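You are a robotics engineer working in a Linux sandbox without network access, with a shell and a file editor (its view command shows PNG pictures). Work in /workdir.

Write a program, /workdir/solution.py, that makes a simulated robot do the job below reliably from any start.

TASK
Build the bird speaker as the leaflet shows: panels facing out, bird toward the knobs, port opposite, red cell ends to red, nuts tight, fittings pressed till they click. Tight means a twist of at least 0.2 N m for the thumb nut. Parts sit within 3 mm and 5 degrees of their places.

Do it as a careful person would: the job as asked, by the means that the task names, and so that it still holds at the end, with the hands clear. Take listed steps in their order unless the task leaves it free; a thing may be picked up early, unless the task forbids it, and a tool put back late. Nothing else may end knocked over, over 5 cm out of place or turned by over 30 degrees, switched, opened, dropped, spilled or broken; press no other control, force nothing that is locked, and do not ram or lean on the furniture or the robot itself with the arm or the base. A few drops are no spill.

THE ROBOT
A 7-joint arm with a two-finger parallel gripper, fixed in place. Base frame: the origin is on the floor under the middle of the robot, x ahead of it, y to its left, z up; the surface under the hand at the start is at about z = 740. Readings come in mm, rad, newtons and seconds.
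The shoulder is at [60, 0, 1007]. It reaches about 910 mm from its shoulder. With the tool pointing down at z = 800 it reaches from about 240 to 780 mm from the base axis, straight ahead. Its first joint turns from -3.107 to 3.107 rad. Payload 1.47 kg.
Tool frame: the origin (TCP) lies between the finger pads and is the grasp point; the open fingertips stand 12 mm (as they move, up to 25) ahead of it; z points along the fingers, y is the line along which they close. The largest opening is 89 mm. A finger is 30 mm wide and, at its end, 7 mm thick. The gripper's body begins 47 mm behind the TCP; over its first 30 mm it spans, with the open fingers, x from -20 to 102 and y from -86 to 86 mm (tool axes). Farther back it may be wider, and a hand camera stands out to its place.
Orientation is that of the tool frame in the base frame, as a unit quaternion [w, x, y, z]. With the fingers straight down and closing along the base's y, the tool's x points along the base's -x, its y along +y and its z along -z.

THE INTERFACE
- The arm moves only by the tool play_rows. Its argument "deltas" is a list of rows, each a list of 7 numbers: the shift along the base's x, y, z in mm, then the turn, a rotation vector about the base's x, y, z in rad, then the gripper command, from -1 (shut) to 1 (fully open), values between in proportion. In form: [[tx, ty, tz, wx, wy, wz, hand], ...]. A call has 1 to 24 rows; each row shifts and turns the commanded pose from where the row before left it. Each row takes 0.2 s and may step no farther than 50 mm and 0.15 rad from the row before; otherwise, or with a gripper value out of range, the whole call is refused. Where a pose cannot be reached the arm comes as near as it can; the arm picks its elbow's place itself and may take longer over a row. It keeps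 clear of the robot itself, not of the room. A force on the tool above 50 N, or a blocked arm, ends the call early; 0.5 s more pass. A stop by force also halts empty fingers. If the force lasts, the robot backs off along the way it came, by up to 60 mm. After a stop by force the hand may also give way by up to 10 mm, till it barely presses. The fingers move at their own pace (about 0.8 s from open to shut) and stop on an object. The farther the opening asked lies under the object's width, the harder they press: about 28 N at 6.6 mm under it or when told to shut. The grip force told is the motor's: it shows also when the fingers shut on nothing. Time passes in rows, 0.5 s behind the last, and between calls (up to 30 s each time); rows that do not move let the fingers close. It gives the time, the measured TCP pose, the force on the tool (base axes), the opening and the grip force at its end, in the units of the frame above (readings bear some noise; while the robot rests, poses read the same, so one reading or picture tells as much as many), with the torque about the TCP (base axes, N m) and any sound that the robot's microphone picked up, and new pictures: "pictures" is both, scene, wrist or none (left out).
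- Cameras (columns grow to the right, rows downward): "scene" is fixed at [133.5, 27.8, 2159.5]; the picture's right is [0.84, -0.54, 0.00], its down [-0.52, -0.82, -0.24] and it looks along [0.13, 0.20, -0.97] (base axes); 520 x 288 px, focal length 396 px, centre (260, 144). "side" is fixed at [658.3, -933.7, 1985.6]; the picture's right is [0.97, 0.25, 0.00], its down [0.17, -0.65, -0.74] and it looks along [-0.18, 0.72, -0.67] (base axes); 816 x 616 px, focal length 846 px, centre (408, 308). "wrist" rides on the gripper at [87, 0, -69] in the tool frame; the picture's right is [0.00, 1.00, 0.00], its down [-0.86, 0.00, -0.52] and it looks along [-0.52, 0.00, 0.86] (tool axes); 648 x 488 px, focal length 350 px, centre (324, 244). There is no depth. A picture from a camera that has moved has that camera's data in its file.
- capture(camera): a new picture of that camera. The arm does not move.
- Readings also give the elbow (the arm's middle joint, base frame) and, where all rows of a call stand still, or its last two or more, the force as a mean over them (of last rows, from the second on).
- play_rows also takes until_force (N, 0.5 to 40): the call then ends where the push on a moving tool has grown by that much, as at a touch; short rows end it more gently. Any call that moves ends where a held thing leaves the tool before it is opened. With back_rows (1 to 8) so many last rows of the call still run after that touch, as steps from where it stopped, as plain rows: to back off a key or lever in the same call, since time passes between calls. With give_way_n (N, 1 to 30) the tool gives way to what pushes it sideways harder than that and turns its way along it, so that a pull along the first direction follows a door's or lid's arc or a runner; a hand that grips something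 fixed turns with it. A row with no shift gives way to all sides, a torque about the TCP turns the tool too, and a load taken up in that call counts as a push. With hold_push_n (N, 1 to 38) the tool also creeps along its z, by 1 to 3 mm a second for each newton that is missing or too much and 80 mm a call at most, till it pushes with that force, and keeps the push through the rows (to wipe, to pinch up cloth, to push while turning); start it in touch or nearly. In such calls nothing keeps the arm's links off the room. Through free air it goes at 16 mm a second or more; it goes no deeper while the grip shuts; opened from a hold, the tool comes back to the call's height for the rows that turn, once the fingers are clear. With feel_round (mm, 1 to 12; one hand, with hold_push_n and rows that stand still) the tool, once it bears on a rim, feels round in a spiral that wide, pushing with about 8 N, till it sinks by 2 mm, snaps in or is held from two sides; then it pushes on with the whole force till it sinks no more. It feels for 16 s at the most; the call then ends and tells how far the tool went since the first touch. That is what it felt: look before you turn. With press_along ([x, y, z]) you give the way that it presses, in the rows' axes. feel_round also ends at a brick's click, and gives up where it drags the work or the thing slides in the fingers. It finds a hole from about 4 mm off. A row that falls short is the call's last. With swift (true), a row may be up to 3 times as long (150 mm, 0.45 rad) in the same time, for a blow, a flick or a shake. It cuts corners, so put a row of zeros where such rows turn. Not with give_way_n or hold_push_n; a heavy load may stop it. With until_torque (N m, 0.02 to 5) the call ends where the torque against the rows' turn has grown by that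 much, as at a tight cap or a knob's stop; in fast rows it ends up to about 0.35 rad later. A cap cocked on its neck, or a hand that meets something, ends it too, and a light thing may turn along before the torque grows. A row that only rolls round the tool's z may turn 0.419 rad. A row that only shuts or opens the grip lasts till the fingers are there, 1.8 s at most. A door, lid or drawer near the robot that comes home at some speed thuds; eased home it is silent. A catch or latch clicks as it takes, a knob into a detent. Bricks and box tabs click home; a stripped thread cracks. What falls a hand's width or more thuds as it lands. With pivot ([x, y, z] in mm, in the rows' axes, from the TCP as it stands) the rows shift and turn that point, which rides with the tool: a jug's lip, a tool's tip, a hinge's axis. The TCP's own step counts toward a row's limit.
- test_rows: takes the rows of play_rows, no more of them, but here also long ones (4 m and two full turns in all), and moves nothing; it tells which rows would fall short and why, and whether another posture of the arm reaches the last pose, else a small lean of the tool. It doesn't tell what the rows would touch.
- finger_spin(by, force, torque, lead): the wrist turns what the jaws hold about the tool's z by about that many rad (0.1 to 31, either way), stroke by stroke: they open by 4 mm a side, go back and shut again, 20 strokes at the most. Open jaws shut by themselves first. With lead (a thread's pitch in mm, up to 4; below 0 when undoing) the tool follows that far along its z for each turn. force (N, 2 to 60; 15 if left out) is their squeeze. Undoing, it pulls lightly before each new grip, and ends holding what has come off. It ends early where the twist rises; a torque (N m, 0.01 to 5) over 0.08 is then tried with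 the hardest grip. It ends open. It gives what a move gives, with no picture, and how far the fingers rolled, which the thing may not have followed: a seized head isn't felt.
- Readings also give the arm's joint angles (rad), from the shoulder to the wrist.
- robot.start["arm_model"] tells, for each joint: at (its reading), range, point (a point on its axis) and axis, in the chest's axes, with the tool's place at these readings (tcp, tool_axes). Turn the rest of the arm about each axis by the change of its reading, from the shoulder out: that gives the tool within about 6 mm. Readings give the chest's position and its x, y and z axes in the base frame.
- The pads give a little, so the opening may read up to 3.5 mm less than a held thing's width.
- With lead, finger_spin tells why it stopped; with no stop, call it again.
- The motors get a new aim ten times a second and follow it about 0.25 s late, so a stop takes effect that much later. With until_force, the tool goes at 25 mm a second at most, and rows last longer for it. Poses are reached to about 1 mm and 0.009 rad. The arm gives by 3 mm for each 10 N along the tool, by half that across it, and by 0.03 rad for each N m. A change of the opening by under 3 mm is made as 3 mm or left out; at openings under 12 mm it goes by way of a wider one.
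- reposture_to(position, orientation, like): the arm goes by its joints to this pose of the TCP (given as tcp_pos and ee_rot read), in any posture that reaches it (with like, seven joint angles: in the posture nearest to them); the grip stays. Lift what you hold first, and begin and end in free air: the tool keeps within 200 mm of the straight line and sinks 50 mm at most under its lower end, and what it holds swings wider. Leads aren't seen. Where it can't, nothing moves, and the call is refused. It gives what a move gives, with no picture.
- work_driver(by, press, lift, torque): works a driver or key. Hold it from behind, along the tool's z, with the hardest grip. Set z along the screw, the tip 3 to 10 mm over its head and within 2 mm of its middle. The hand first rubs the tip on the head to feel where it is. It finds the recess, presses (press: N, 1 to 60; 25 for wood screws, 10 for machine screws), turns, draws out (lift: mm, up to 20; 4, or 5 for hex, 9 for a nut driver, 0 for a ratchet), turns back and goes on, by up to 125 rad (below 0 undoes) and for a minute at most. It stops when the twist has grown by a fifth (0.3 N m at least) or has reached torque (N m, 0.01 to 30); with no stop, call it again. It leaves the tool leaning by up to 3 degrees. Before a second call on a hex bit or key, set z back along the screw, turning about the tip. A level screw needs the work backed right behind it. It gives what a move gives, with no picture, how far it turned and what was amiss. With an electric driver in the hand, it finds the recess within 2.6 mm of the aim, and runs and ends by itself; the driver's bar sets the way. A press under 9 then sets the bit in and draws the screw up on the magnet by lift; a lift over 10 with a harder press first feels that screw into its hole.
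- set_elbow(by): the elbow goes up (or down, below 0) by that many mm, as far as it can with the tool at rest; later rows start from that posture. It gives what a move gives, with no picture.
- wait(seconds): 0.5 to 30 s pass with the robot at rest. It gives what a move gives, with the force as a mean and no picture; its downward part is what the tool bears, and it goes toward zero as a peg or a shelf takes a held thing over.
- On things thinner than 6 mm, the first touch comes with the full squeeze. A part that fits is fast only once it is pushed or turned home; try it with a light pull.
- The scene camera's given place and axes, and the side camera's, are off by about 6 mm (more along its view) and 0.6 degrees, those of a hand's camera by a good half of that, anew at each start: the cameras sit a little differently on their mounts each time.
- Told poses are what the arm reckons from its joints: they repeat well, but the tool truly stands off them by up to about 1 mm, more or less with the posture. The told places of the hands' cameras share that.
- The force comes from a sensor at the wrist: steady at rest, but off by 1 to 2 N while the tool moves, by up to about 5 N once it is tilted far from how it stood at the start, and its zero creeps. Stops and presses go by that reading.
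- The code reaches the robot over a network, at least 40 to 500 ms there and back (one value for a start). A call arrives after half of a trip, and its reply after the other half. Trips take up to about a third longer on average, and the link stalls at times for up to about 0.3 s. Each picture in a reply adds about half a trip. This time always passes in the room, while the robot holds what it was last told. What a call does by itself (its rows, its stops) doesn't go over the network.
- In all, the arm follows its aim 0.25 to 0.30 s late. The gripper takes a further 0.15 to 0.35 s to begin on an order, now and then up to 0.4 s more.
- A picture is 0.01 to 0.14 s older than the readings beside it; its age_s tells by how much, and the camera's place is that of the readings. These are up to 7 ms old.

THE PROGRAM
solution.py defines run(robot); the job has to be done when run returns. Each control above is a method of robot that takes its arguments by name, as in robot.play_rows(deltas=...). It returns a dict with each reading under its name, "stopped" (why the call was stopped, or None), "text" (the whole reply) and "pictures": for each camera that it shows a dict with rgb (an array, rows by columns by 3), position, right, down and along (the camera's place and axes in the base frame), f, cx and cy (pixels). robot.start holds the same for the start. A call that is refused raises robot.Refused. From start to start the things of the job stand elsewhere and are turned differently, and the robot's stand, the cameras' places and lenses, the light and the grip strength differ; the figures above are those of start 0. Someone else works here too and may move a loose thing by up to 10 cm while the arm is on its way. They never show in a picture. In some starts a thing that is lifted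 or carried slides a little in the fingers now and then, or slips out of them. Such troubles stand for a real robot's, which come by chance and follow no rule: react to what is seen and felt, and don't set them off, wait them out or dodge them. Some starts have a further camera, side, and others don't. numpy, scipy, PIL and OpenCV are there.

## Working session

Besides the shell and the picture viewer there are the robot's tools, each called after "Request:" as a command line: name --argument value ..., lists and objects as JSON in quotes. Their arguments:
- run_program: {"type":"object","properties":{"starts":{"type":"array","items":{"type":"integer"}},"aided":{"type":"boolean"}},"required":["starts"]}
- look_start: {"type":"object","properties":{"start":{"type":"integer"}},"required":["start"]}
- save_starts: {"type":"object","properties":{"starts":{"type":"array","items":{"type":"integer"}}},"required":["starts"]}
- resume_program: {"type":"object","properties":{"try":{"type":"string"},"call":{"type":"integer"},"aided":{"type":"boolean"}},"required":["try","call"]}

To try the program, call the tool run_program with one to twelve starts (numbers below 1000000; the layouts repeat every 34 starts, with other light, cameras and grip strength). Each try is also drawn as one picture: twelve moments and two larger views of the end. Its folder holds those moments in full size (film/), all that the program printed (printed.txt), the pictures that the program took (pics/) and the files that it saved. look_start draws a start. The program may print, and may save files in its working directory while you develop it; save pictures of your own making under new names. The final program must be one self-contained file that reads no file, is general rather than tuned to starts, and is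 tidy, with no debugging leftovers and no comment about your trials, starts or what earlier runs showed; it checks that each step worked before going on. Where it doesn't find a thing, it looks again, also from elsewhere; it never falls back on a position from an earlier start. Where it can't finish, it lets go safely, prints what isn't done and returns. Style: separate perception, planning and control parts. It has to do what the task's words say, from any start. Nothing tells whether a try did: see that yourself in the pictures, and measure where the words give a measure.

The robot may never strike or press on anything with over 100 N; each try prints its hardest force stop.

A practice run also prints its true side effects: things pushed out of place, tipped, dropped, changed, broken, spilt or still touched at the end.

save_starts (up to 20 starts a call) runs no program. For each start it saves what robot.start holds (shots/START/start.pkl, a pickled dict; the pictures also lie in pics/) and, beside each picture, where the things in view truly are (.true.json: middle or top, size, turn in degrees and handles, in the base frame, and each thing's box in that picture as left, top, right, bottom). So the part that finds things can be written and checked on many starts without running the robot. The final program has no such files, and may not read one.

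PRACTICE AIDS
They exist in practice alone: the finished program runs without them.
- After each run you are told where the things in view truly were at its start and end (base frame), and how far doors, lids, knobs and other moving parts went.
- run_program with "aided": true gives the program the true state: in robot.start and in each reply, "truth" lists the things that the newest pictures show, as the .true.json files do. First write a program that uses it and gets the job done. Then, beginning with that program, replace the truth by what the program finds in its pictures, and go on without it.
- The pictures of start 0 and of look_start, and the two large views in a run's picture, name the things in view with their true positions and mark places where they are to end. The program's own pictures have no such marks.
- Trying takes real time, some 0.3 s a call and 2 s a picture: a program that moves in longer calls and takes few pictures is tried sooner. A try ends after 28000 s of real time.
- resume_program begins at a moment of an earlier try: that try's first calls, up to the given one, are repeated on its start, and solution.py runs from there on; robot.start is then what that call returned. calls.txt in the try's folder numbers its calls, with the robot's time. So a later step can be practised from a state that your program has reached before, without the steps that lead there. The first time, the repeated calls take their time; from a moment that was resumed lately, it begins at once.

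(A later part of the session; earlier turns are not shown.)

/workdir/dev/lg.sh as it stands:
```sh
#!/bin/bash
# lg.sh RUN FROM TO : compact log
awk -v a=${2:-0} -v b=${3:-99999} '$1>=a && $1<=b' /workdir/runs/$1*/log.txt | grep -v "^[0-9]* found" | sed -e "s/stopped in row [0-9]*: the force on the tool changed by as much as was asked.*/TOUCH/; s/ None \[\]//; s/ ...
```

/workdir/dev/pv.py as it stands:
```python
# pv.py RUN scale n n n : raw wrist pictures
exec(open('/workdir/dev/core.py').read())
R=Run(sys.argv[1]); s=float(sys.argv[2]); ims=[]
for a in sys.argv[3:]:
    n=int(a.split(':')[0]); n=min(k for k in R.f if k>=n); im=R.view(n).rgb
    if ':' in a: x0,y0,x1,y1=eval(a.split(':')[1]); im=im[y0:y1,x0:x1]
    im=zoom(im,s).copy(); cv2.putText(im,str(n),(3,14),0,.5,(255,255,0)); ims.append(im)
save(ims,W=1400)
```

```bash
cd /workdir && cp solution.py dev/debug_058.py && cp dev/final_v10.py solution.py; for s in 147 153; do echo "=== $s"; grep -E "SETBACK|DROPPED|drag |waits|=====|lacking" runs/058_start$s/log.txt | cut -c1-130 | head -48; done
```

```text
=== 147
18 ===== 0 cell t 95.10
39 ===== 1 cell t 150.60
49 DROPPED cell  72.45
49 SETBACK dropped None
63 SETBACK the arm was stopped: stopped in row 10: the held thing left the tool; the commanded pose is now the measured one None
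94 ===== 2 amplifier card t 315.20
128 ===== 3 post t 373.70
137 DROPPED post  142.45
137 SETBACK dropped None
163 ===== 4 post t 485.20
187 ===== 5 post t 538.70
212 ===== 6 post t 592.30
236 ===== 7 port panel t 649.50
271 ===== 8 bird panel t 727.80
282 DROPPED panel bird 43.36
282 SETBACK dropped None
307 SETBACK the fingers missed the panel [ 79.13 687.33 757.75]
332 SETBACK the fingers missed the panel [ 89.42 700.22 758.1 ]
361 SETBACK the panel lies oddly in the hand None
368 SETBACK the panel lies oddly in the hand None
418 SETBACK the panel has left the fingers None
525 SETBACK the arm was stopped: stopped in row 19: the held thing left the tool; the commanded pose is now the measured one None
707 SETBACK the bird panel is not to be seen None
887 SETBACK the bird panel is not to be seen None
901 SETBACK the arm was stopped: stopped in row 8: the held thing left the tool; the commanded pose is now the measured one None
1084 SETBACK the bird panel is not to be seen None
1141 SETBACK the panel has left the fingers None
1159 SETBACK the arm was stopped: stopped in row 5: the held thing left the tool; the commanded pose is now the measured one None
1286 SETBACK the arm was stopped: stopped in row 5: the held thing left the tool; the commanded pose is now the measured one None
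1390 SETBACK the panel has left the fingers None
1575 SETBACK the bird panel is not to be seen None
1589 SETBACK the arm was stopped: stopped in row 4: the held thing left the tool; the commanded pose is now the measured one None
1717 SETBACK the arm was stopped: stopped in row 16: the held thing left the tool; the commanded pose is now the measured one None
1759 SETBACK the arm was stopped: stopped in row 5: the held thing left the tool; the commanded pose is now the measured one None
1908 SETBACK the arm was stopped: stopped in row 5: the held thing left the tool; the commanded pose is now the measured one None
1909 SETBACK the panel has left the fingers None
=== 153
19 ===== 0 cell t 90.60
38 ===== 1 cell t 138.70
60 ===== 2 amplifier card t 176.70
69 DROPPED amplifier card  40.89
69 SETBACK dropped None
86 SETBACK the fingers missed the amplifier card [355.46 253.6  746.36]
257 SETBACK the arm was stopped: stopped in row 4: the held thing left the tool; the commanded pose is now the measured one None
269 SETBACK the amplifier card is not where it was seen [398.99 514.53 751.48]
394 SETBACK the fingers missed the amplifier card [281.47 338.96 750.94]
406 drag (np.float64(0.18060018115508436), array([  0., -14.,   0.]), array([296.16, 352.1 , 751.05]))
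414 drag touch [-0.0 -0.0 0.0 | 3 -1 -2] [-0.9  0.   5.3]
415 drag end [-0.4 11.3 0.1 | 9 3 -4] [-0.8  3.9  5.9]
415 SETBACK the amplifier card could not be taken where it lay [296.04 352.11 750.94]
428 drag (np.float64(0.14968862373044223), array([  0., -14.,   0.]), array([294.45, 347.15, 751.05]))
432 drag touch [-0.1 0.6 0.0 | 1 0 -0] [-0.7 -1.3  6. ]
433 drag end [-0.2 12.7 0.2 | 5 -2 -0] [-0.5  2.5  4.2]
433 SETBACK the amplifier card could not be taken where it lay [294.06 347.3  750.65]
445 drag (np.float64(0.0588664324363316), array([14.,  0.,  0.]), array([291.44, 343.69, 751.12]))
450 drag touch [0.1 0.4 1.1 | 2 -0 1] [-0.5 -0.9  4.9]
451 drag end [1.1 12.6 0.6 | 4 1 -3] [-3.2  0.8  5.4]
451 SETBACK the amplifier card could not be taken where it lay [290.96 343.76 751.06]
461 drag (np.float64(0.12248452877613547), array([ -7.  , -12.12,   0.  ]), array([296.36, 346.83, 751.05]))
466 drag touch [-0.3 0.1 1.1 | -2 1 -3] [ 0.5 -0.4  5.1]
467 drag end [-9.6 -5.8 1.5 | -2 7 -3] [0.6 3.2 5.1]
467 SETBACK the amplifier card could not be taken where it lay [295.82 346.53 751.57]
480 drag (np.float64(0.05892080985917164), array([14.,  0.,  0.]), array([288.96, 339.9 , 751.03]))
485 drag touch [0.1 0.4 0.5 | -5 2 -0] [-0.8  0.2  4.6]
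486 drag end [0.0 14.1 0.4 | -5 2 -3] [-1.5  1.   4.6]
486 SETBACK the amplifier card could not be taken where it lay [288.76 339.78 751.26]
498 drag (np.float64(0.06010722026301367), array([14.,  0.,  0.]), array([293.95, 342.62, 750.79]))
505 drag touch [0.8 0.3 1.1 | -1 -2 2] [-0.8 -0.7  5.4]
506 drag end [2.2 12.0 0.9 | 3 -1 -3] [-5.3  1.4  7.8]
506 SETBACK the amplifier card could not be taken where it lay [293.91 343.09 751.28]
518 drag (np.float64(0.004102355278930271), array([14.,  0.,  0.]), array([302.34, 344.89, 751.32]))
524 drag touch [0.6 -0.1 2.3 | -1 -1 -1] [-1.6 -2.   6.8]
525 drag end [10.0 7.5 2.6 | 4 -2 -3] [-4.1  1.1  6.5]
525 SETBACK the amplifier card could not be taken where it lay [302.87 344.72 752.58]
536 drag (np.float64(0.00411677029600897), array([ 7.  , 12.12,  0.  ]), array([311.01, 346.72, 750.51]))
542 drag touch [0.2 -0.1 2.7 | 0 4 -1] [ 0.  -0.3  5.6]
543 drag end [12.9 -3.2 2.6 | 1 2 3] [-1.  -1.7  6.1]
543 SETBACK the amplifier card could not be taken where it lay [312.01 347.51 752.81]
555 drag (np.float64(0.003909086428020736), array([12.12,  7.  ,  0.  ]), array([317.34, 358.29, 751.25]))
560 drag touch [0.5 0.3 0.4 | -4 -3 0] [-1.  -1.1  5.3]
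561 drag end [13.6 3.6 0.4 | -1 -4 0] [-1.6 -0.5  5.3]
561 SETBACK the amplifier card could not be taken where it lay [317.16 358.24 750.97]
582 SETBACK the arm was stopped: stopped in row 8: the held thing left the tool; the commanded pose is now the measured one None
591 lacking amplifier card
638 lacking amplifier card
```

```bash
cd /workdir && for s in 131 135 5023 140 158 164; do echo "=== $s"; grep -E "SETBACK|DROPPED|PUT|lacking|Traceback" runs/058_start$s/log.txt | cut -c1-100 | head -16; done
```

```text
=== 131
23 SETBACK the cell has left the fingers None
80 PUT cell
207 PUT post
266 SETBACK the post could not be taken where it lay [ 94.43 655.36 758.6 ]
546 PUT thumb nut
546 NOT PUT thumb nut
576 PUT thumb nut
829 SETBACK the knob is not where it was seen [580.62 200.12 745.99]
890 PUT knob
921 PUT knob
=== 135
67 PUT cell
74 SETBACK the cell could not be taken where it lay [433.44 275.67 749.13]
227 PUT post
273 SETBACK the post could not be taken where it lay [333.99 297.33 753.29]
316 SETBACK the arm was stopped: it fell short None
323 SETBACK the arm was stopped: it fell short None
330 SETBACK the arm was stopped: it fell short None
384 SETBACK the panel has left the fingers None
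587 PUT thumb nut
587 NOT PUT thumb nut
589 SETBACK the thumb nut is not where it was seen [ 89.46 599.46 757.76]
624 SETBACK the arm was stopped: stopped in row 6: the held thing left the tool; the commanded pose 
833 PUT knob
846 SETBACK the fingers missed the knob [ 89.81 598.95 756.2 ]
=== 5023
77 PUT cell
199 PUT post
276 SETBACK the post could not be taken where it lay [271.67 515.43 752.27]
589 PUT thumb nut
589 NOT PUT thumb nut
589 NOT PUT thumb nut
589 NOT PUT thumb nut
589 NOT PUT thumb nut
768 PUT knob
789 PUT knob
=== 140
563 DROPPED loudspeaker  118.47
563 SETBACK dropped None
660 DROPPED knob  98.48
660 SETBACK dropped None
=== 158
18 lacking post
451 DROPPED thumb nut  58.64
451 SETBACK dropped None
630 DROPPED grille  127.92
630 SETBACK dropped None
=== 164
404 DROPPED thumb nut  23.70
404 SETBACK dropped None
416 SETBACK the thumb nut is not where it was seen [403.84 110.27 746.56]
```

```bash
cd /workdir && W=120 dev/lg.sh 058_start147 282 707 | grep -E "SETBACK|fallen panel|prise|plan |grip |pinched|swung|laid|held " | awk '{printf "%s; ", $0} NR%3==0{print ""}' | head -48; echo; echo ==== 153; W=120 dev/lg.sh 058_start153 69 590 | grep -E "SETBACK|prise|plan |grip |pinched|swung|laid|held " | grep -v "could not be taken" | awk '{printf "%s; ", $0} NR%3==0{print ""}' | head -40
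```

```text
282 SETBACK dropped None; 286 fallen panel [0.71 0.54 0.71 0.54] 0.00 bird; 291 fallen panel [0.77 0.5 0.77 0.5 ] 0.00 bird; 
291 prise 5.56 (0 7 84 0.14); 305 drawn 0.00 21.20 [ 0.8 -0.1 -0.2] stopped in row 16: the held thing left the tool; the commanded pose is now the mea; 306 pinched 0.00 20.60 [ 0.4 -0.4 -0.2]; 
306 swung 0.00 20.60 [ 0.4 -0.4 -0.2] False; 306 grip 0.00 20.60 [ 0.4 -0.4 -0.2] [0.0 0.0 0.0 | 0 -0 0]; 307 SETBACK the fingers missed the panel [ 79.13 687.33 757.75]; 
311 fallen panel [0.75 0.58 0.75 0.58] 0.00 bird; 315 fallen panel [0.76 0.48 0.76 0.48] 0.00 bird; 315 prise 8.00 None; 
315 prise 4.94 (1 7 84 0.14); 330 drawn 0.00 22.80 [-0.1 0.7 0.3] stopped in row 17: the held thing left the tool; the commanded pose is now the measu; 331 pinched 0.00 22.30 [-0.1 0.2 0.6]; 
331 swung 0.00 22.30 [-0.1 0.2 0.6] False; 331 grip 0.00 22.30 [-0.1 0.2 0.6] [0.0 0.0 0.0 | 0 -0 -0]; 332 SETBACK the fingers missed the panel [ 89.42 700.22 758.1 ]; 
338 fallen panel [0.71 0.57 0.71 0.57] 0.00 bird; 342 fallen panel [0.78 0.46 0.78 0.46] 0.00 bird; 342 prise 8.00 None; 
342 prise 9.16 (0 7 84 0.14); 358 pinched 22.00 23.70 [ 3.4 0.6 11.9]; 359 swung 14.00 20.90 [ 1.6 -1.2 -0.9] False; 
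359 grip 14.00 20.90 [ 1.6 -1.2 -0.9] [0.0 0.0 0.0 | -0 0 -0]; 361 held 0.33 [-3.0 3.6 0.1 | 19 -1 1]; 361 SETBACK the panel lies oddly in the hand None; 
368 held 0.30 [3.0 3.7 4.2 | 28 1 2]; 368 SETBACK the panel lies oddly in the hand None; 374 held 0.44 [-4.0 3.2 -0.0 | 3 -1 3]; 
376 laid [-0.3 6.1 -6.1 | -3 1 -4] [-0.3 0.1 -0.6]; 382 fallen panel [0.72 0.58 0.72 0.58] 0.05 bird; 387 fallen panel [0.71 0.44 0.71 0.44] 0.07 bird; 
387 prise 8.00 None; 387 plan 2.08 0.00 0.00 1.57; 394 grip 65.60 17.80 [-0.3 0.2 0.4] [0.0 0.0 0.0 | -0 0 0]; 
397 held 0.58 [-0.3 -0.3 0.8 | -0 -2 3]; 399 laid [-0.2 -7.2 0.5 | -2 2 -3] [0. 0.2 1.1]; 405 fallen panel [0.66 0.55 0.66 0.55] 0.04 bird; 
410 fallen panel [0.73 0.52 0.73 0.52] 0.04 bird; 410 prise 8.00 None; 410 plan 0.10 0.00 0.00 1.57; 
417 grip 65.60 17.90 [0.8 0.7 2.1] [0.0 0.0 0.0 | 0 0 0]; 418 SETBACK the panel has left the fingers None; 424 fallen panel [0.68 0.52 0.68 0.52] 0.04 bird; 
429 fallen panel [0.78 0.52 0.78 0.52] 0.04 bird; 429 prise 8.00 None; 429 plan 0.15 0.00 0.00 1.57; 
436 grip 65.60 17.50 [-0.4 0.6 0.3] [-0.0 0.0 0.0 | -0 0 -0]; 438 held 0.64 [0.6 0.4 0.7 | 1 -2 -2]; 440 laid [-0.2 -7.3 1.0 | -2 5 -1] [0.2 0.1 0.7]; 
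445 fallen panel [0.75 0.58 0.75 0.57] 0.04 bird; 450 fallen panel [0.75 0.57 0.75 0.57] 0.04 bird; 450 prise 8.00 None; 
450 plan 0.12 0.00 0.00 1.57; 457 grip 65.60 17.30 [ 0.8 0.3 -0.2] [0.0 -0.0 0.0 | 0 0 0]; 459 held 0.66 [0.0 0.4 0.8 | -1 1 2]; 
461 laid [0.8 -7.3 0.9 | -11 1 0] [ 0.3 -0.8 1.3]; 466 fallen panel [0.7 0.55 0.7 0.55] 0.05 bird; 471 fallen panel [0.72 0.49 0.72 0.49] 0.08 bird; 
471 prise 8.00 None; 471 plan 0.11 0.00 0.00 1.57; 478 grip 65.60 18.00 [ 0.1 -0.5 0.6] [-0.0 0.0 -0.0 | -0 -0 0]; 
480 held 0.62 [-0.8 0.4 1.0 | -1 5 2]; 482 laid [0.7 -7.1 0.1 | -3 -0 -2] [0.2 0.7 1. ]; 487 fallen panel [0.72 0.56 0.72 0.56] 0.04 bird; 
492 fallen panel [0.76 0.54 0.76 0.54] 0.04 bird; 492 prise 8.00 None; 492 plan 0.12 0.00 0.00 1.57; 
499 grip 65.60 18.20 [-0.4 -0.2 0.2] [-0.0 0.0 0.0 | -0 -0 0]; 501 held 0.62 [-0.5 0.4 0.8 | -2 -1 4]; 503 laid [0.3 -6.7 1.7 | -7 6 -0] [-0.5 0. 1.3]; 
510 fallen panel [0.78 0.67 0.78 0.67] 0.04 bird; 515 fallen panel [0.74 0.53 0.74 0.53] 0.04 bird; 515 prise 8.00 None; 
515 plan 0.16 0.00 0.00 1.57; 523 grip 65.60 17.60 [ 0. -0.4 0.3] [0.0 0.0 0.0 | -0 -0 0]; 525 SETBACK the arm was stopped: stopped in row 19: the held thing left the tool; the commanded pose is now the measured; 
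529 fallen panel [0.74 0.58 0.74 0.58] 0.04 bird; 534 fallen panel [0.73 0.5 0.73 0.5 ] 0.08 bird; 534 prise 8.00 None; 
534 plan 2.09 0.00 0.00 1.57; 541 grip 65.60 17.50 [ 0.5 0.1 -0.2] [0.0 0.0 0.0 | -0 -0 0]; 543 held 0.64 [0.3 0.4 0.9 | -1 4 2]; 
545 laid [-0.2 -7.0 0.8 | -10 6 -6] [ 0.4 -0.4 1.5]; 550 fallen panel [0.74 0.58 0.74 0.58] 0.04 bird; 555 fallen panel [0.75 0.55 0.75 0.55] 0.04 bird; 
555 prise 8.00 None; 555 plan 0.13 0.00 0.00 1.57; 562 grip 65.60 17.70 [-0.1 0. 0.2] [0.0 0.0 0.0 | -0 0 0]; 
564 held 0.65 [0.2 0.4 0.8 | -1 -1 2]; 566 laid [-0.0 -7.6 0.5 | -4 3 -5] [0.4 0.2 1.1]; 573 fallen panel [0.78 0.63 0.78 0.63] 0.04 bird; 
578 fallen panel [0.72 0.49 0.72 0.49] 0.08 bird; 578 prise 8.00 None; 578 plan 0.12 0.00 0.00 1.57; 
585 grip 65.60 18.00 [ 0.3 -0.7 0. ] [0.0 -0.0 0.0 | -0 -0 0]; 587 held 0.58 [-0.4 0.4 0.7 | 0 -3 -0]; 590 laid [0.8 -7.5 0.5 | -5 -3 2] [-0.4 0.2 1.1]; 
595 fallen panel [0.74 0.57 0.74 0.57] 0.04 bird; 600 fallen panel [0.76 0.56 0.76 0.56] 0.04 bird; 600 prise 8.00 None; 
600 plan 0.12 0.00 0.00 1.57; 607 grip 65.60 16.10 [-0.5 -0.1 -0.2] [0.0 0.0 0.0 | 0 0 0]; 609 held 0.40 [-0.2 0.3 0.6 | -2 3 2]; 
611 laid [0.5 -7.5 0.5 | -6 6 -4] [-0.3 0.1 1. ]; 616 fallen panel [0.73 0.6 0.73 0.6 ] 0.04 bird; 621 fallen panel [0.77 0.57 0.77 0.57] 0.04 bird; 
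621 prise 8.00 None; 621 plan 0.12 0.00 0.00 1.57; 628 grip 65.60 18.40 [-0.1 -1.1 1.6] [0.0 0.0 0.0 | -0 -0 -0]; 
630 held 0.62 [0.6 0.4 1.2 | 0 0 0]; 632 laid [-0.2 -6.8 0.7 | -5 4 -1] [-0.1 0.1 0.7]; 637 fallen panel [0.71 0.56 0.71 0.56] 0.04 bird; 
642 fallen panel [0.77 0.54 0.77 0.54] 0.04 bird; 642 prise 8.00 None; 642 plan 0.12 0.00 0.00 1.57; 
649 grip 65.60 18.00 [ 0.2 0.2 -0.1] [0.0 0.0 0.0 | 0 0 -0]; 651 held 0.66 [-0.2 0.4 0.9 | -2 -1 4]; 653 laid [0.0 -7.4 1.2 | -1 -3 -3] [-0.1 -0.2 1.6]; 
658 fallen panel [0.74 0.61 0.74 0.61] 0.04 bird; 663 fallen panel [0.75 0.59 0.75 0.59] 0.04 bird; 663 prise 8.00 None; 
663 plan 0.12 0.00 0.00 1.57; 670 grip 65.60 17.70 [ 0.4 0. -0.1] [0.0 0.0 -0.0 | -0 -0 -0]; 672 held 0.63 [0.6 0.4 0.7 | 2 -1 -4]; 
674 laid [0.1 -7.0 1.1 | -3 -1 0] [0.5 0.2 1.1]; 681 fallen panel [0.77 0.59 0.77 0.59] 0.04 bird; 686 fallen panel [0.72 0.53 0.72 0.53] 0.04 bird; 
686 prise 8.00 None; 686 plan 0.13 0.00 0.00 1.57; 693 grip 65.60 16.70 [ 0.2 -0.1 0.1] [-0.0 0.0 0.0 | 0 -0 0]; 
695 held 0.59 [-0.4 0.5 0.8 | -1 -2 2]; 697 laid [0.1 -7.3 0.3 | -2 2 1] [-0.2 -0.6 1.2]; 702 fallen panel [0.78 0.61 0.78 0.61] 0.04 bird; 
707 fallen panel [0.8 0.57 0.8 0.57] 0.08 bird; 707 SETBACK the bird panel is not to be seen None; 
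==== 153
69 SETBACK dropped None; 79 prise 6.08 (0 5 10 0.0); 85 pinched 0.00 22.20 [ 0.1 0.1 -0.1]; 
85 swung 0.00 22.20 [ 0.1 0.1 -0.1] False; 85 grip 0.00 22.20 [ 0.1 0.1 -0.1] [-0.0 -0.0 0.0 | -0 -0 -0]; 86 SETBACK the fingers missed the amplifier card [355.46 253.6 746.36]; 
96 prise 8.00 None; 96 plan 5.75 0.80 0.00 1.70; 102 grip 59.80 28.00 [-1. -0.8 2.8] [0.3 -0.4 -0.8 | 1 1 3]; 
105 held 0.67 [0.6 0.0 1.8 | -0 -62 0]; 107 laid [0.3 0.7 0.3 | -1 0 -1] [-0.5 0. 0.3]; 117 prise 8.00 None; 
117 plan 9.13 2.60 0.00 0.92; 124 grip 59.80 27.50 [0.1 0. 0.1] [-0.3 0.3 -0.1 | 1 1 1]; 126 held 0.62 [-0.6 0.1 -0.4 | -1 -4 0]; 
128 laid [0.2 -5.4 -0.3 | 2 1 1] [-0.2 0. 0.8]; 139 prise 8.00 None; 139 plan 6.83 1.90 0.00 1.18; 
144 grip 59.80 27.90 [ 0. 0. -0.2] [0.6 -0.0 -0.1 | -2 -2 1]; 146 held 0.62 [-0.5 -0.0 0.2 | 1 5 -1]; 148 laid [0.6 -5.9 0.2 | -2 -1 2] [-0.2 -0.1 0.8]; 
161 prise 8.00 None; 161 plan 5.97 0.40 0.00 1.18; 168 grip 59.80 27.30 [-0.3 -0.3 0.1] [-0.3 -0.2 0.1 | 3 -4 -2]; 
170 held 0.60 [0.3 -0.0 0.2 | -1 12 0]; 172 laid [-0.0 -5.7 0.1 | -1 -1 1] [0. 0. 0.6]; 182 prise 8.00 None; 
182 plan 8.64 2.60 0.00 0.92; 191 grip 59.80 28.00 [-0.2 0.4 0. ] [0.6 0.2 0.2 | 0 -2 -3]; 193 held 0.60 [0.3 0.2 -0.5 | -1 -1 0]; 
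195 laid [0.9 -4.2 0.1 | -2 -2 0] [-0.1 -0.1 0.6]; 207 prise 8.00 None; 207 plan 6.48 0.40 0.00 1.18; 
213 grip 59.80 27.70 [0. 0. 0.2] [0.0 -0.4 -0.3 | 0 3 -0]; 215 held 0.63 [-0.2 -0.1 0.3 | 1 2 -1]; 217 laid [0.3 -5.4 1.0 | 1 -2 0] [ 0. -0.1 0.6]; 
227 prise 8.00 None; 227 plan 8.75 2.60 0.00 0.92; 233 grip 59.80 28.30 [0. 0.1 0.1] [0.2 0.2 0.1 | 0 -0 1]; 
235 held 0.53 [-0.5 0.2 0.6 | -1 1 1]; 238 laid [0.3 -3.8 0.0 | -6 2 2] [ 0.3 -0.5 0.3]; 250 prise 8.00 None; 
250 plan 7.39 3.15 0.00 1.18; 255 grip 59.80 28.10 [0. 0.1 0.2] [-0.3 -0.0 -0.9 | 1 0 -1]; 257 SETBACK the arm was stopped: stopped in row 4: the held thing left the tool; the commanded pose is now the measured ; 
267 prise 8.00 None; 267 plan 5.82 1.50 0.00 1.96; 269 SETBACK the amplifier card is not where it was seen [398.99 514.53 751.48]; 
282 prise 8.00 None; 282 plan 3.73 1.10 0.00 1.83; 288 grip 59.80 28.00 [-0.2 -0.1 -0.2] [-0.5 -0.2 0.1 | -0 1 1]; 
291 held 0.63 [0.8 0.1 -0.6 | 0 -4 0]; 293 laid [0.3 -0.5 -0.4 | -0 1 -1] [-0.7 -0.1 0.9]; 303 prise 8.00 None; 
303 plan 9.74 3.85 0.00 0.92; 309 grip 59.80 28.60 [ 0.3 -0.1 0. ] [0.1 0.3 -0.0 | 1 0 2]; 311 held 0.58 [-0.6 -0.0 1.1 | 1 -28 -0]; 
313 laid [1.1 -5.1 0.6 | -1 2 1] [-0.1 -0.1 1.1]; 325 prise 8.00 None; 325 plan 6.85 1.90 0.00 1.18; 
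330 grip 59.80 27.90 [0.2 0. 0.3] [0.4 -0.0 -0.7 | 2 -2 -2]; 332 held 0.63 [-0.7 -0.0 0.6 | -1 7 1]; 334 laid [-0.1 -5.6 0.6 | 4 3 -1] [-0.2 -0.3 0.8]; 
344 prise 8.00 None; 344 plan 9.44 2.60 0.00 0.92; 350 grip 59.80 27.60 [-0.5 -0.7 2.3] [-0.1 -0.3 -0.7 | 0 0 -3]; 
352 held 0.61 [0.8 0.2 0.2 | 1 -1 -1]; 355 laid [0.9 -4.0 0.1 | -3 -2 2] [ 0.1 -0.5 0.8]; 367 prise 8.00 None; 
367 plan 6.69 1.90 0.00 1.18; 373 grip 59.80 27.30 [0.1 0. 0.1] [0.4 -0.2 -0.3 | -8 -1 -3]; 375 held 0.66 [-0.7 -0.2 0.3 | 1 11 -1]; 
377 laid [0.0 -5.6 0.0 | 1 2 -0] [-0.2 0. 0.9]; 387 prise 8.00 None; 387 plan 7.92 3.85 0.00 1.57; 
393 grip 0.00 20.00 [-1.5 -1.8 16.1] [-2.4 1.7 -7.5 | 1 -11 0]; 394 SETBACK the fingers missed the amplifier card [281.47 338.96 750.94]; 406 prise 8.00 None; 
406 prise inf None; 428 prise 8.00 None; 428 prise inf None; 
445 prise 8.00 None; 445 prise inf None; 461 prise 8.00 None; 
461 prise inf None; 480 prise 8.00 None; 480 prise inf None; 
498 prise 8.00 None; 498 prise inf None; 518 prise 8.00 None; 
518 prise inf None; 536 prise 8.00 None; 536 prise inf None; 
555 prise 8.00 None; 555 prise inf None; 571 prise 8.00 None; 
571 prise 9.06 (0 5 10 0.0); 579 pinched 4.80 26.50 [-0.7 -0.9 2.8]; 580 swung 1.70 23.80 [ 0. -0.3 -0.1] False; 
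580 grip 1.70 23.80 [ 0. -0.3 -0.1] [0.0 -0.0 0.0 | -0 0 -0]; 582 SETBACK the arm was stopped: stopped in row 8: the held thing left the tool; the commanded pose is now the measured ; 
```

```bash
cd /workdir && python3 dev/pv.py 058_start147 0.53 286 312 345 361 400 440 480 560 600 640 700 1915; cp v/m.png v/m1.png; python3 dev/pv.py 058_start153 0.53 73 100 150 200 262 400 460 566; python3 -c "
import cv2,numpy as np
a,b=cv2.imread('v/m1.png'),cv2.imread('v/m.png'); w=min(a.shape[1],b.shape[1]); cv2.imwrite('v/m1.png',np.vstack([a[:,:w],b[:,:w]]))"
```

```text
(no output)
```

View /workdir/v/m1.png

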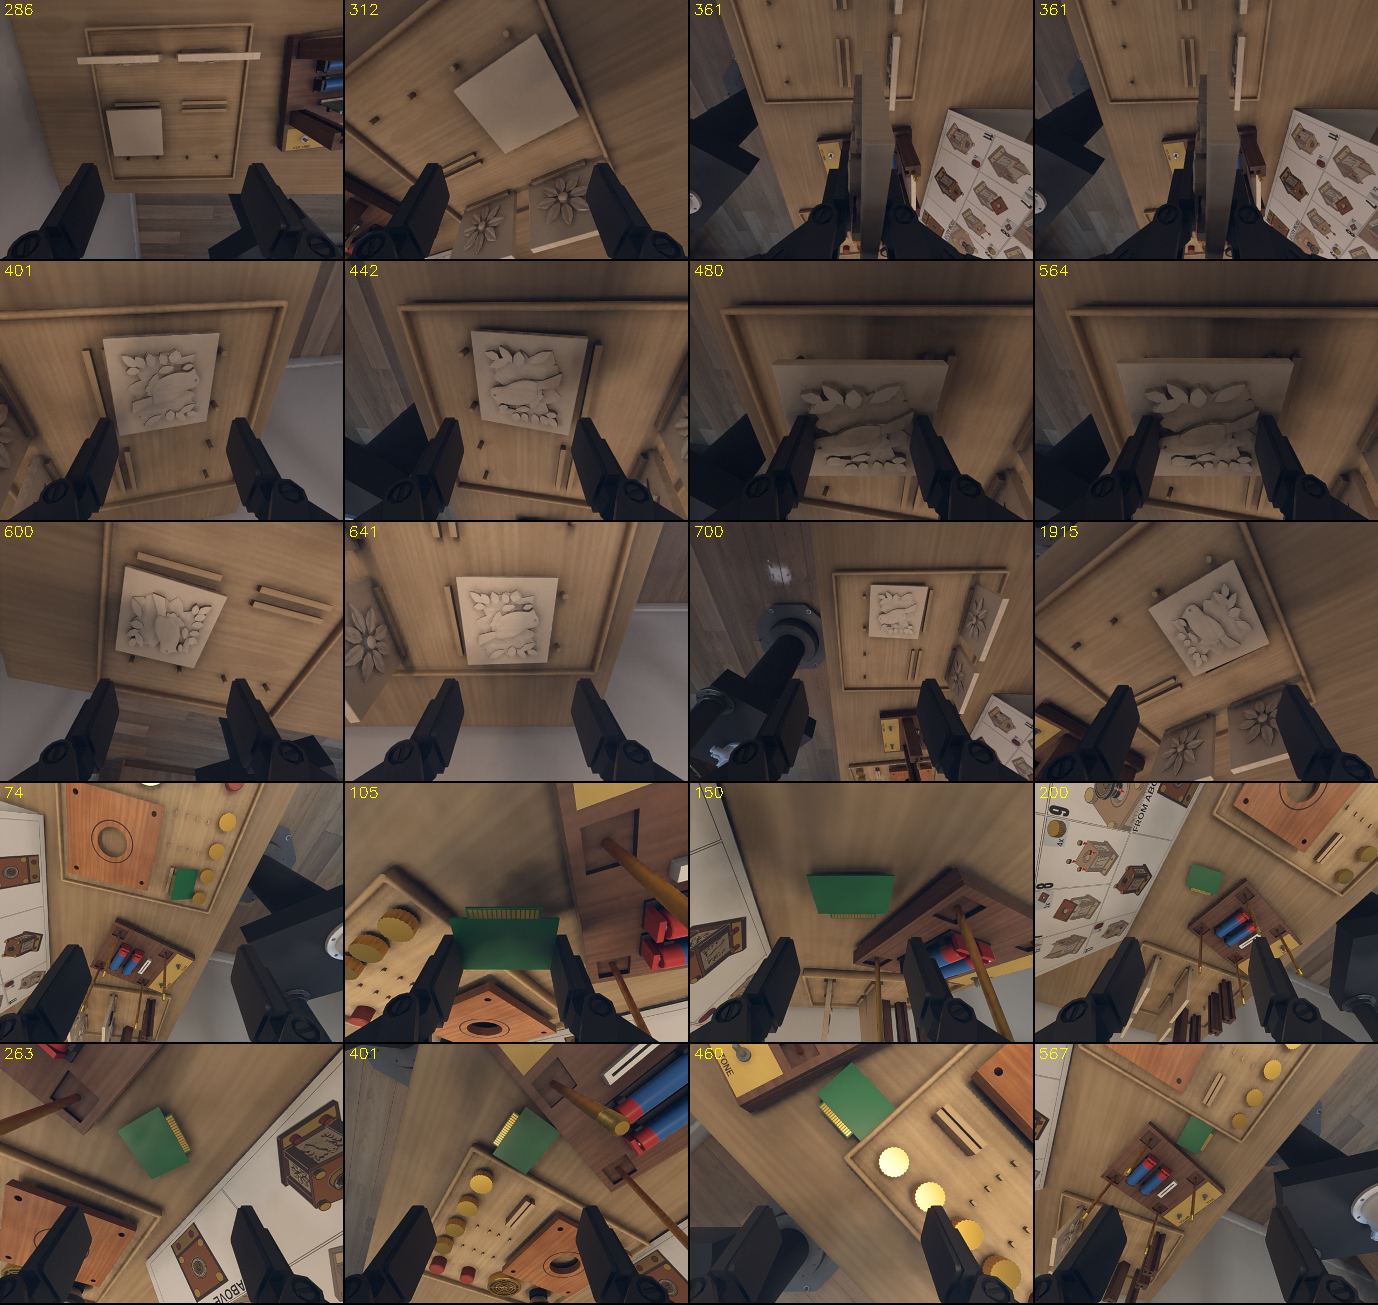

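```bash
cd /workdir && ls && ls src dev | head -150 && cmp solution.py dev/final_v10.py && echo same-as-v10 && wc -l src/*.py
```

```text
__pycache__
dev
pics
runs
shots
solution.py
src
start0
v
dev:
build.py
cardstat.py
cells.py
core.py
debug_055.py
debug_058.py
e1.py
e2.py
e3.py
e4.py
e5.py
ed.py
ends.py
final.py
final_v10.py
head.txt
lg.sh
m_parts.py
m_plinth.py
m_plinth2.py
mc.py
mk4.sh
mo.py
mont.py
mounts.pkl
mounts2.pkl
mv.py
om.py
ov.py
p57.pkl
pa.py
pf.py
plan_all.py
pv.py
raw.py
rect.py
rp.sh
s5023.pkl
sl.py
src_v1
src_v10
src_v11a
src_v11b
src_v2
src_v3
src_v4
src_v5
src_v6
src_v7
src_v8
src_v9
t1.py
t10.py
t2.py
t23.py
t24.py
t25.py
t3.py
t4.py
t5.py
t5023.py
t55.py
t57.py
t58.py
t59.py
t6.py
t7.py
t8.py
t9.py
top.py
tr.sh
tt.py
verify.py
verify2.py
wrap.py
x1.py
x10.py
x11.py
x12.py
x13.py
x2.py
x3.py
x4.py
x5.py
x6.py
x7.py
x8.py
x9.py
xlib.py

src:
a_geometry.py
b_parts.py
c_fit.py
d_search.py
e_scene.py
f_plan.py
g_arm.py
h_look.py
i_job.py
same-as-v10
   244 src/a_geometry.py
   509 src/b_parts.py
   207 src/c_fit.py
   231 src/d_search.py
   328 src/e_scene.py
   355 src/f_plan.py
   183 src/g_arm.py
   187 src/h_look.py
   577 src/i_job.py
  2821 total
```

```bash
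cd /workdir && grep -n "def take_fallen" -A75 src/*.py | cut -d- -f3- | head -150; grep -n "EASY_PLAN" src/*.py
```

```text
src/i_job.py:356:    def take_fallen(self, part):
        """Takes up a fallen part, if a grip gets at it. A flat one is best taken by its top edge, else from above or by any edge."""
        scene = self.scene
        self.keep_limber()
        prise = plan_prise(scene, part, [0], self.spoilt, EASY_PLAN)
        righting = not prise and plan_righting(scene, part, self.spoilt)
        if righting:
            part.frame, goals, grips = righting
            self.fetch(part, goals, grips)
            return
        prise = prise or plan_prise(scene, part, range(4), self.spoilt)
        if prise:
            self.prise_up(part, prise)

    def right_fallen(self, step):
        """Puts each fallen part down upright; it may have to be taken several times on the way.

        One that is hemmed in waits, as the tray empties. The card cannot stand: it waits for
        its step, and stays in the hand once its top edge is held."""
        scene = self.scene
        waiting = [] if step.kind is CARD else scene.all_of(CARD)
        for _ in range(8):
            parts = [part for part in scene.loose if part.fallen and part not in waiting] or hemmed_cells(scene, step)
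            if not parts:
                return
            part = max(parts, key=lambda part: (part.kind is not CARD, part.top))
            self.take_fallen(part)
            if not self.hold and can_wait(scene, part, step):
                note("waits", part.kind.name)
                waiting.append(part)
            elif not self.hold:
                self.drag_clear(part)
            elif part.kind is CARD and self.hold.grip.makeshift:
                return
            else:
                self.put_down()

    def draw_plinth_closer(self):
        """Slides the plinth toward the robot, by the card's socket, where a nut would be out of reach."""
        arm, scene, plinth = self.arm, self.scene, self.scene.plinth
        goal = plan_plinth_place(scene)
        if goal is None:
            return
        grip = min(PLINTH.grips, key=lambda grip: grip.cost + strain(plinth.frame @ grip.tool) + strain(goal @ grip.tool))
        arm.set_hand(grip.coming)
        self.travel(self.way_up(plinth.frame @ grip.tool)[-1], look=True)
        if not scene.follow(plinth, [arm.view]):
            raise Setback("the plinth is not where it was seen")
        self.grasp(plinth, grip)
        arm.feel([goal @ grip.tool], 20, stride=4)
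        plinth.frame = flat(*(arm.tool @ inverse(grip.tool))[:2, 3], scene.bench, yaw_of(arm.tool @ inverse(grip.tool)))
        arm.open_to(grip.coming)
        arm.move(self.way_up(arm.aim), stride=15, look=True)
        if not scene.follow(plinth, [arm.view]):
            raise Setback("the plinth is not where it was put")

    def choose(self, step, goals):
        """The part for a step and the grips to take it by. A far panel is first parked in an emptied slot."""
        scene, kind = self.scene, step.kind
        if kind is PANEL:
            self.name_panels()
        parts = [part for part in scene.all_of(kind) if part.face == step.face and not part.fallen]
        if not parts:
            raise Setback(f"the {step.name} is not to be seen")
        grips = shunning(kind.grips, self.spoilt)
        if kind is PANEL:
            part = plan_pick(scene, parts, goals, straight(grips), EASY_PLAN)
            if part:
                return part, straight(grips)
            parking = plan_parking(scene, parts, goals)
            if parking:
                self.set_in_slot(self.fetch(*parking, PANEL.grips))
                return parking[0], straight(grips)
        return plan_pick(scene, parts, goals, grips) or parts[0], grips

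    def take(self, step):
src/f_plan.py:11:EASY_PLAN = 8.0     # a plan that costs more comes close to an obstacle or to the end of the reach
src/f_plan.py:181:        seats = [seat for seat in either_way(slot) if plan_pick(scene, [Thing(PANEL, seat)], goals, straight(PANEL.grips), EASY_PLAN)]
src/f_plan.py:213:        spots = [spot for spot in spots if plan_prise(scene, Thing(kind, spot @ kind.lying(kind.fall.releases[0], 0)), [0], [], EASY_PLAN)]
src/i_job.py:360:        prise = plan_prise(scene, part, [0], self.spoilt, EASY_PLAN)
src/i_job.py:422:            part = plan_pick(scene, parts, goals, straight(grips), EASY_PLAN)
```

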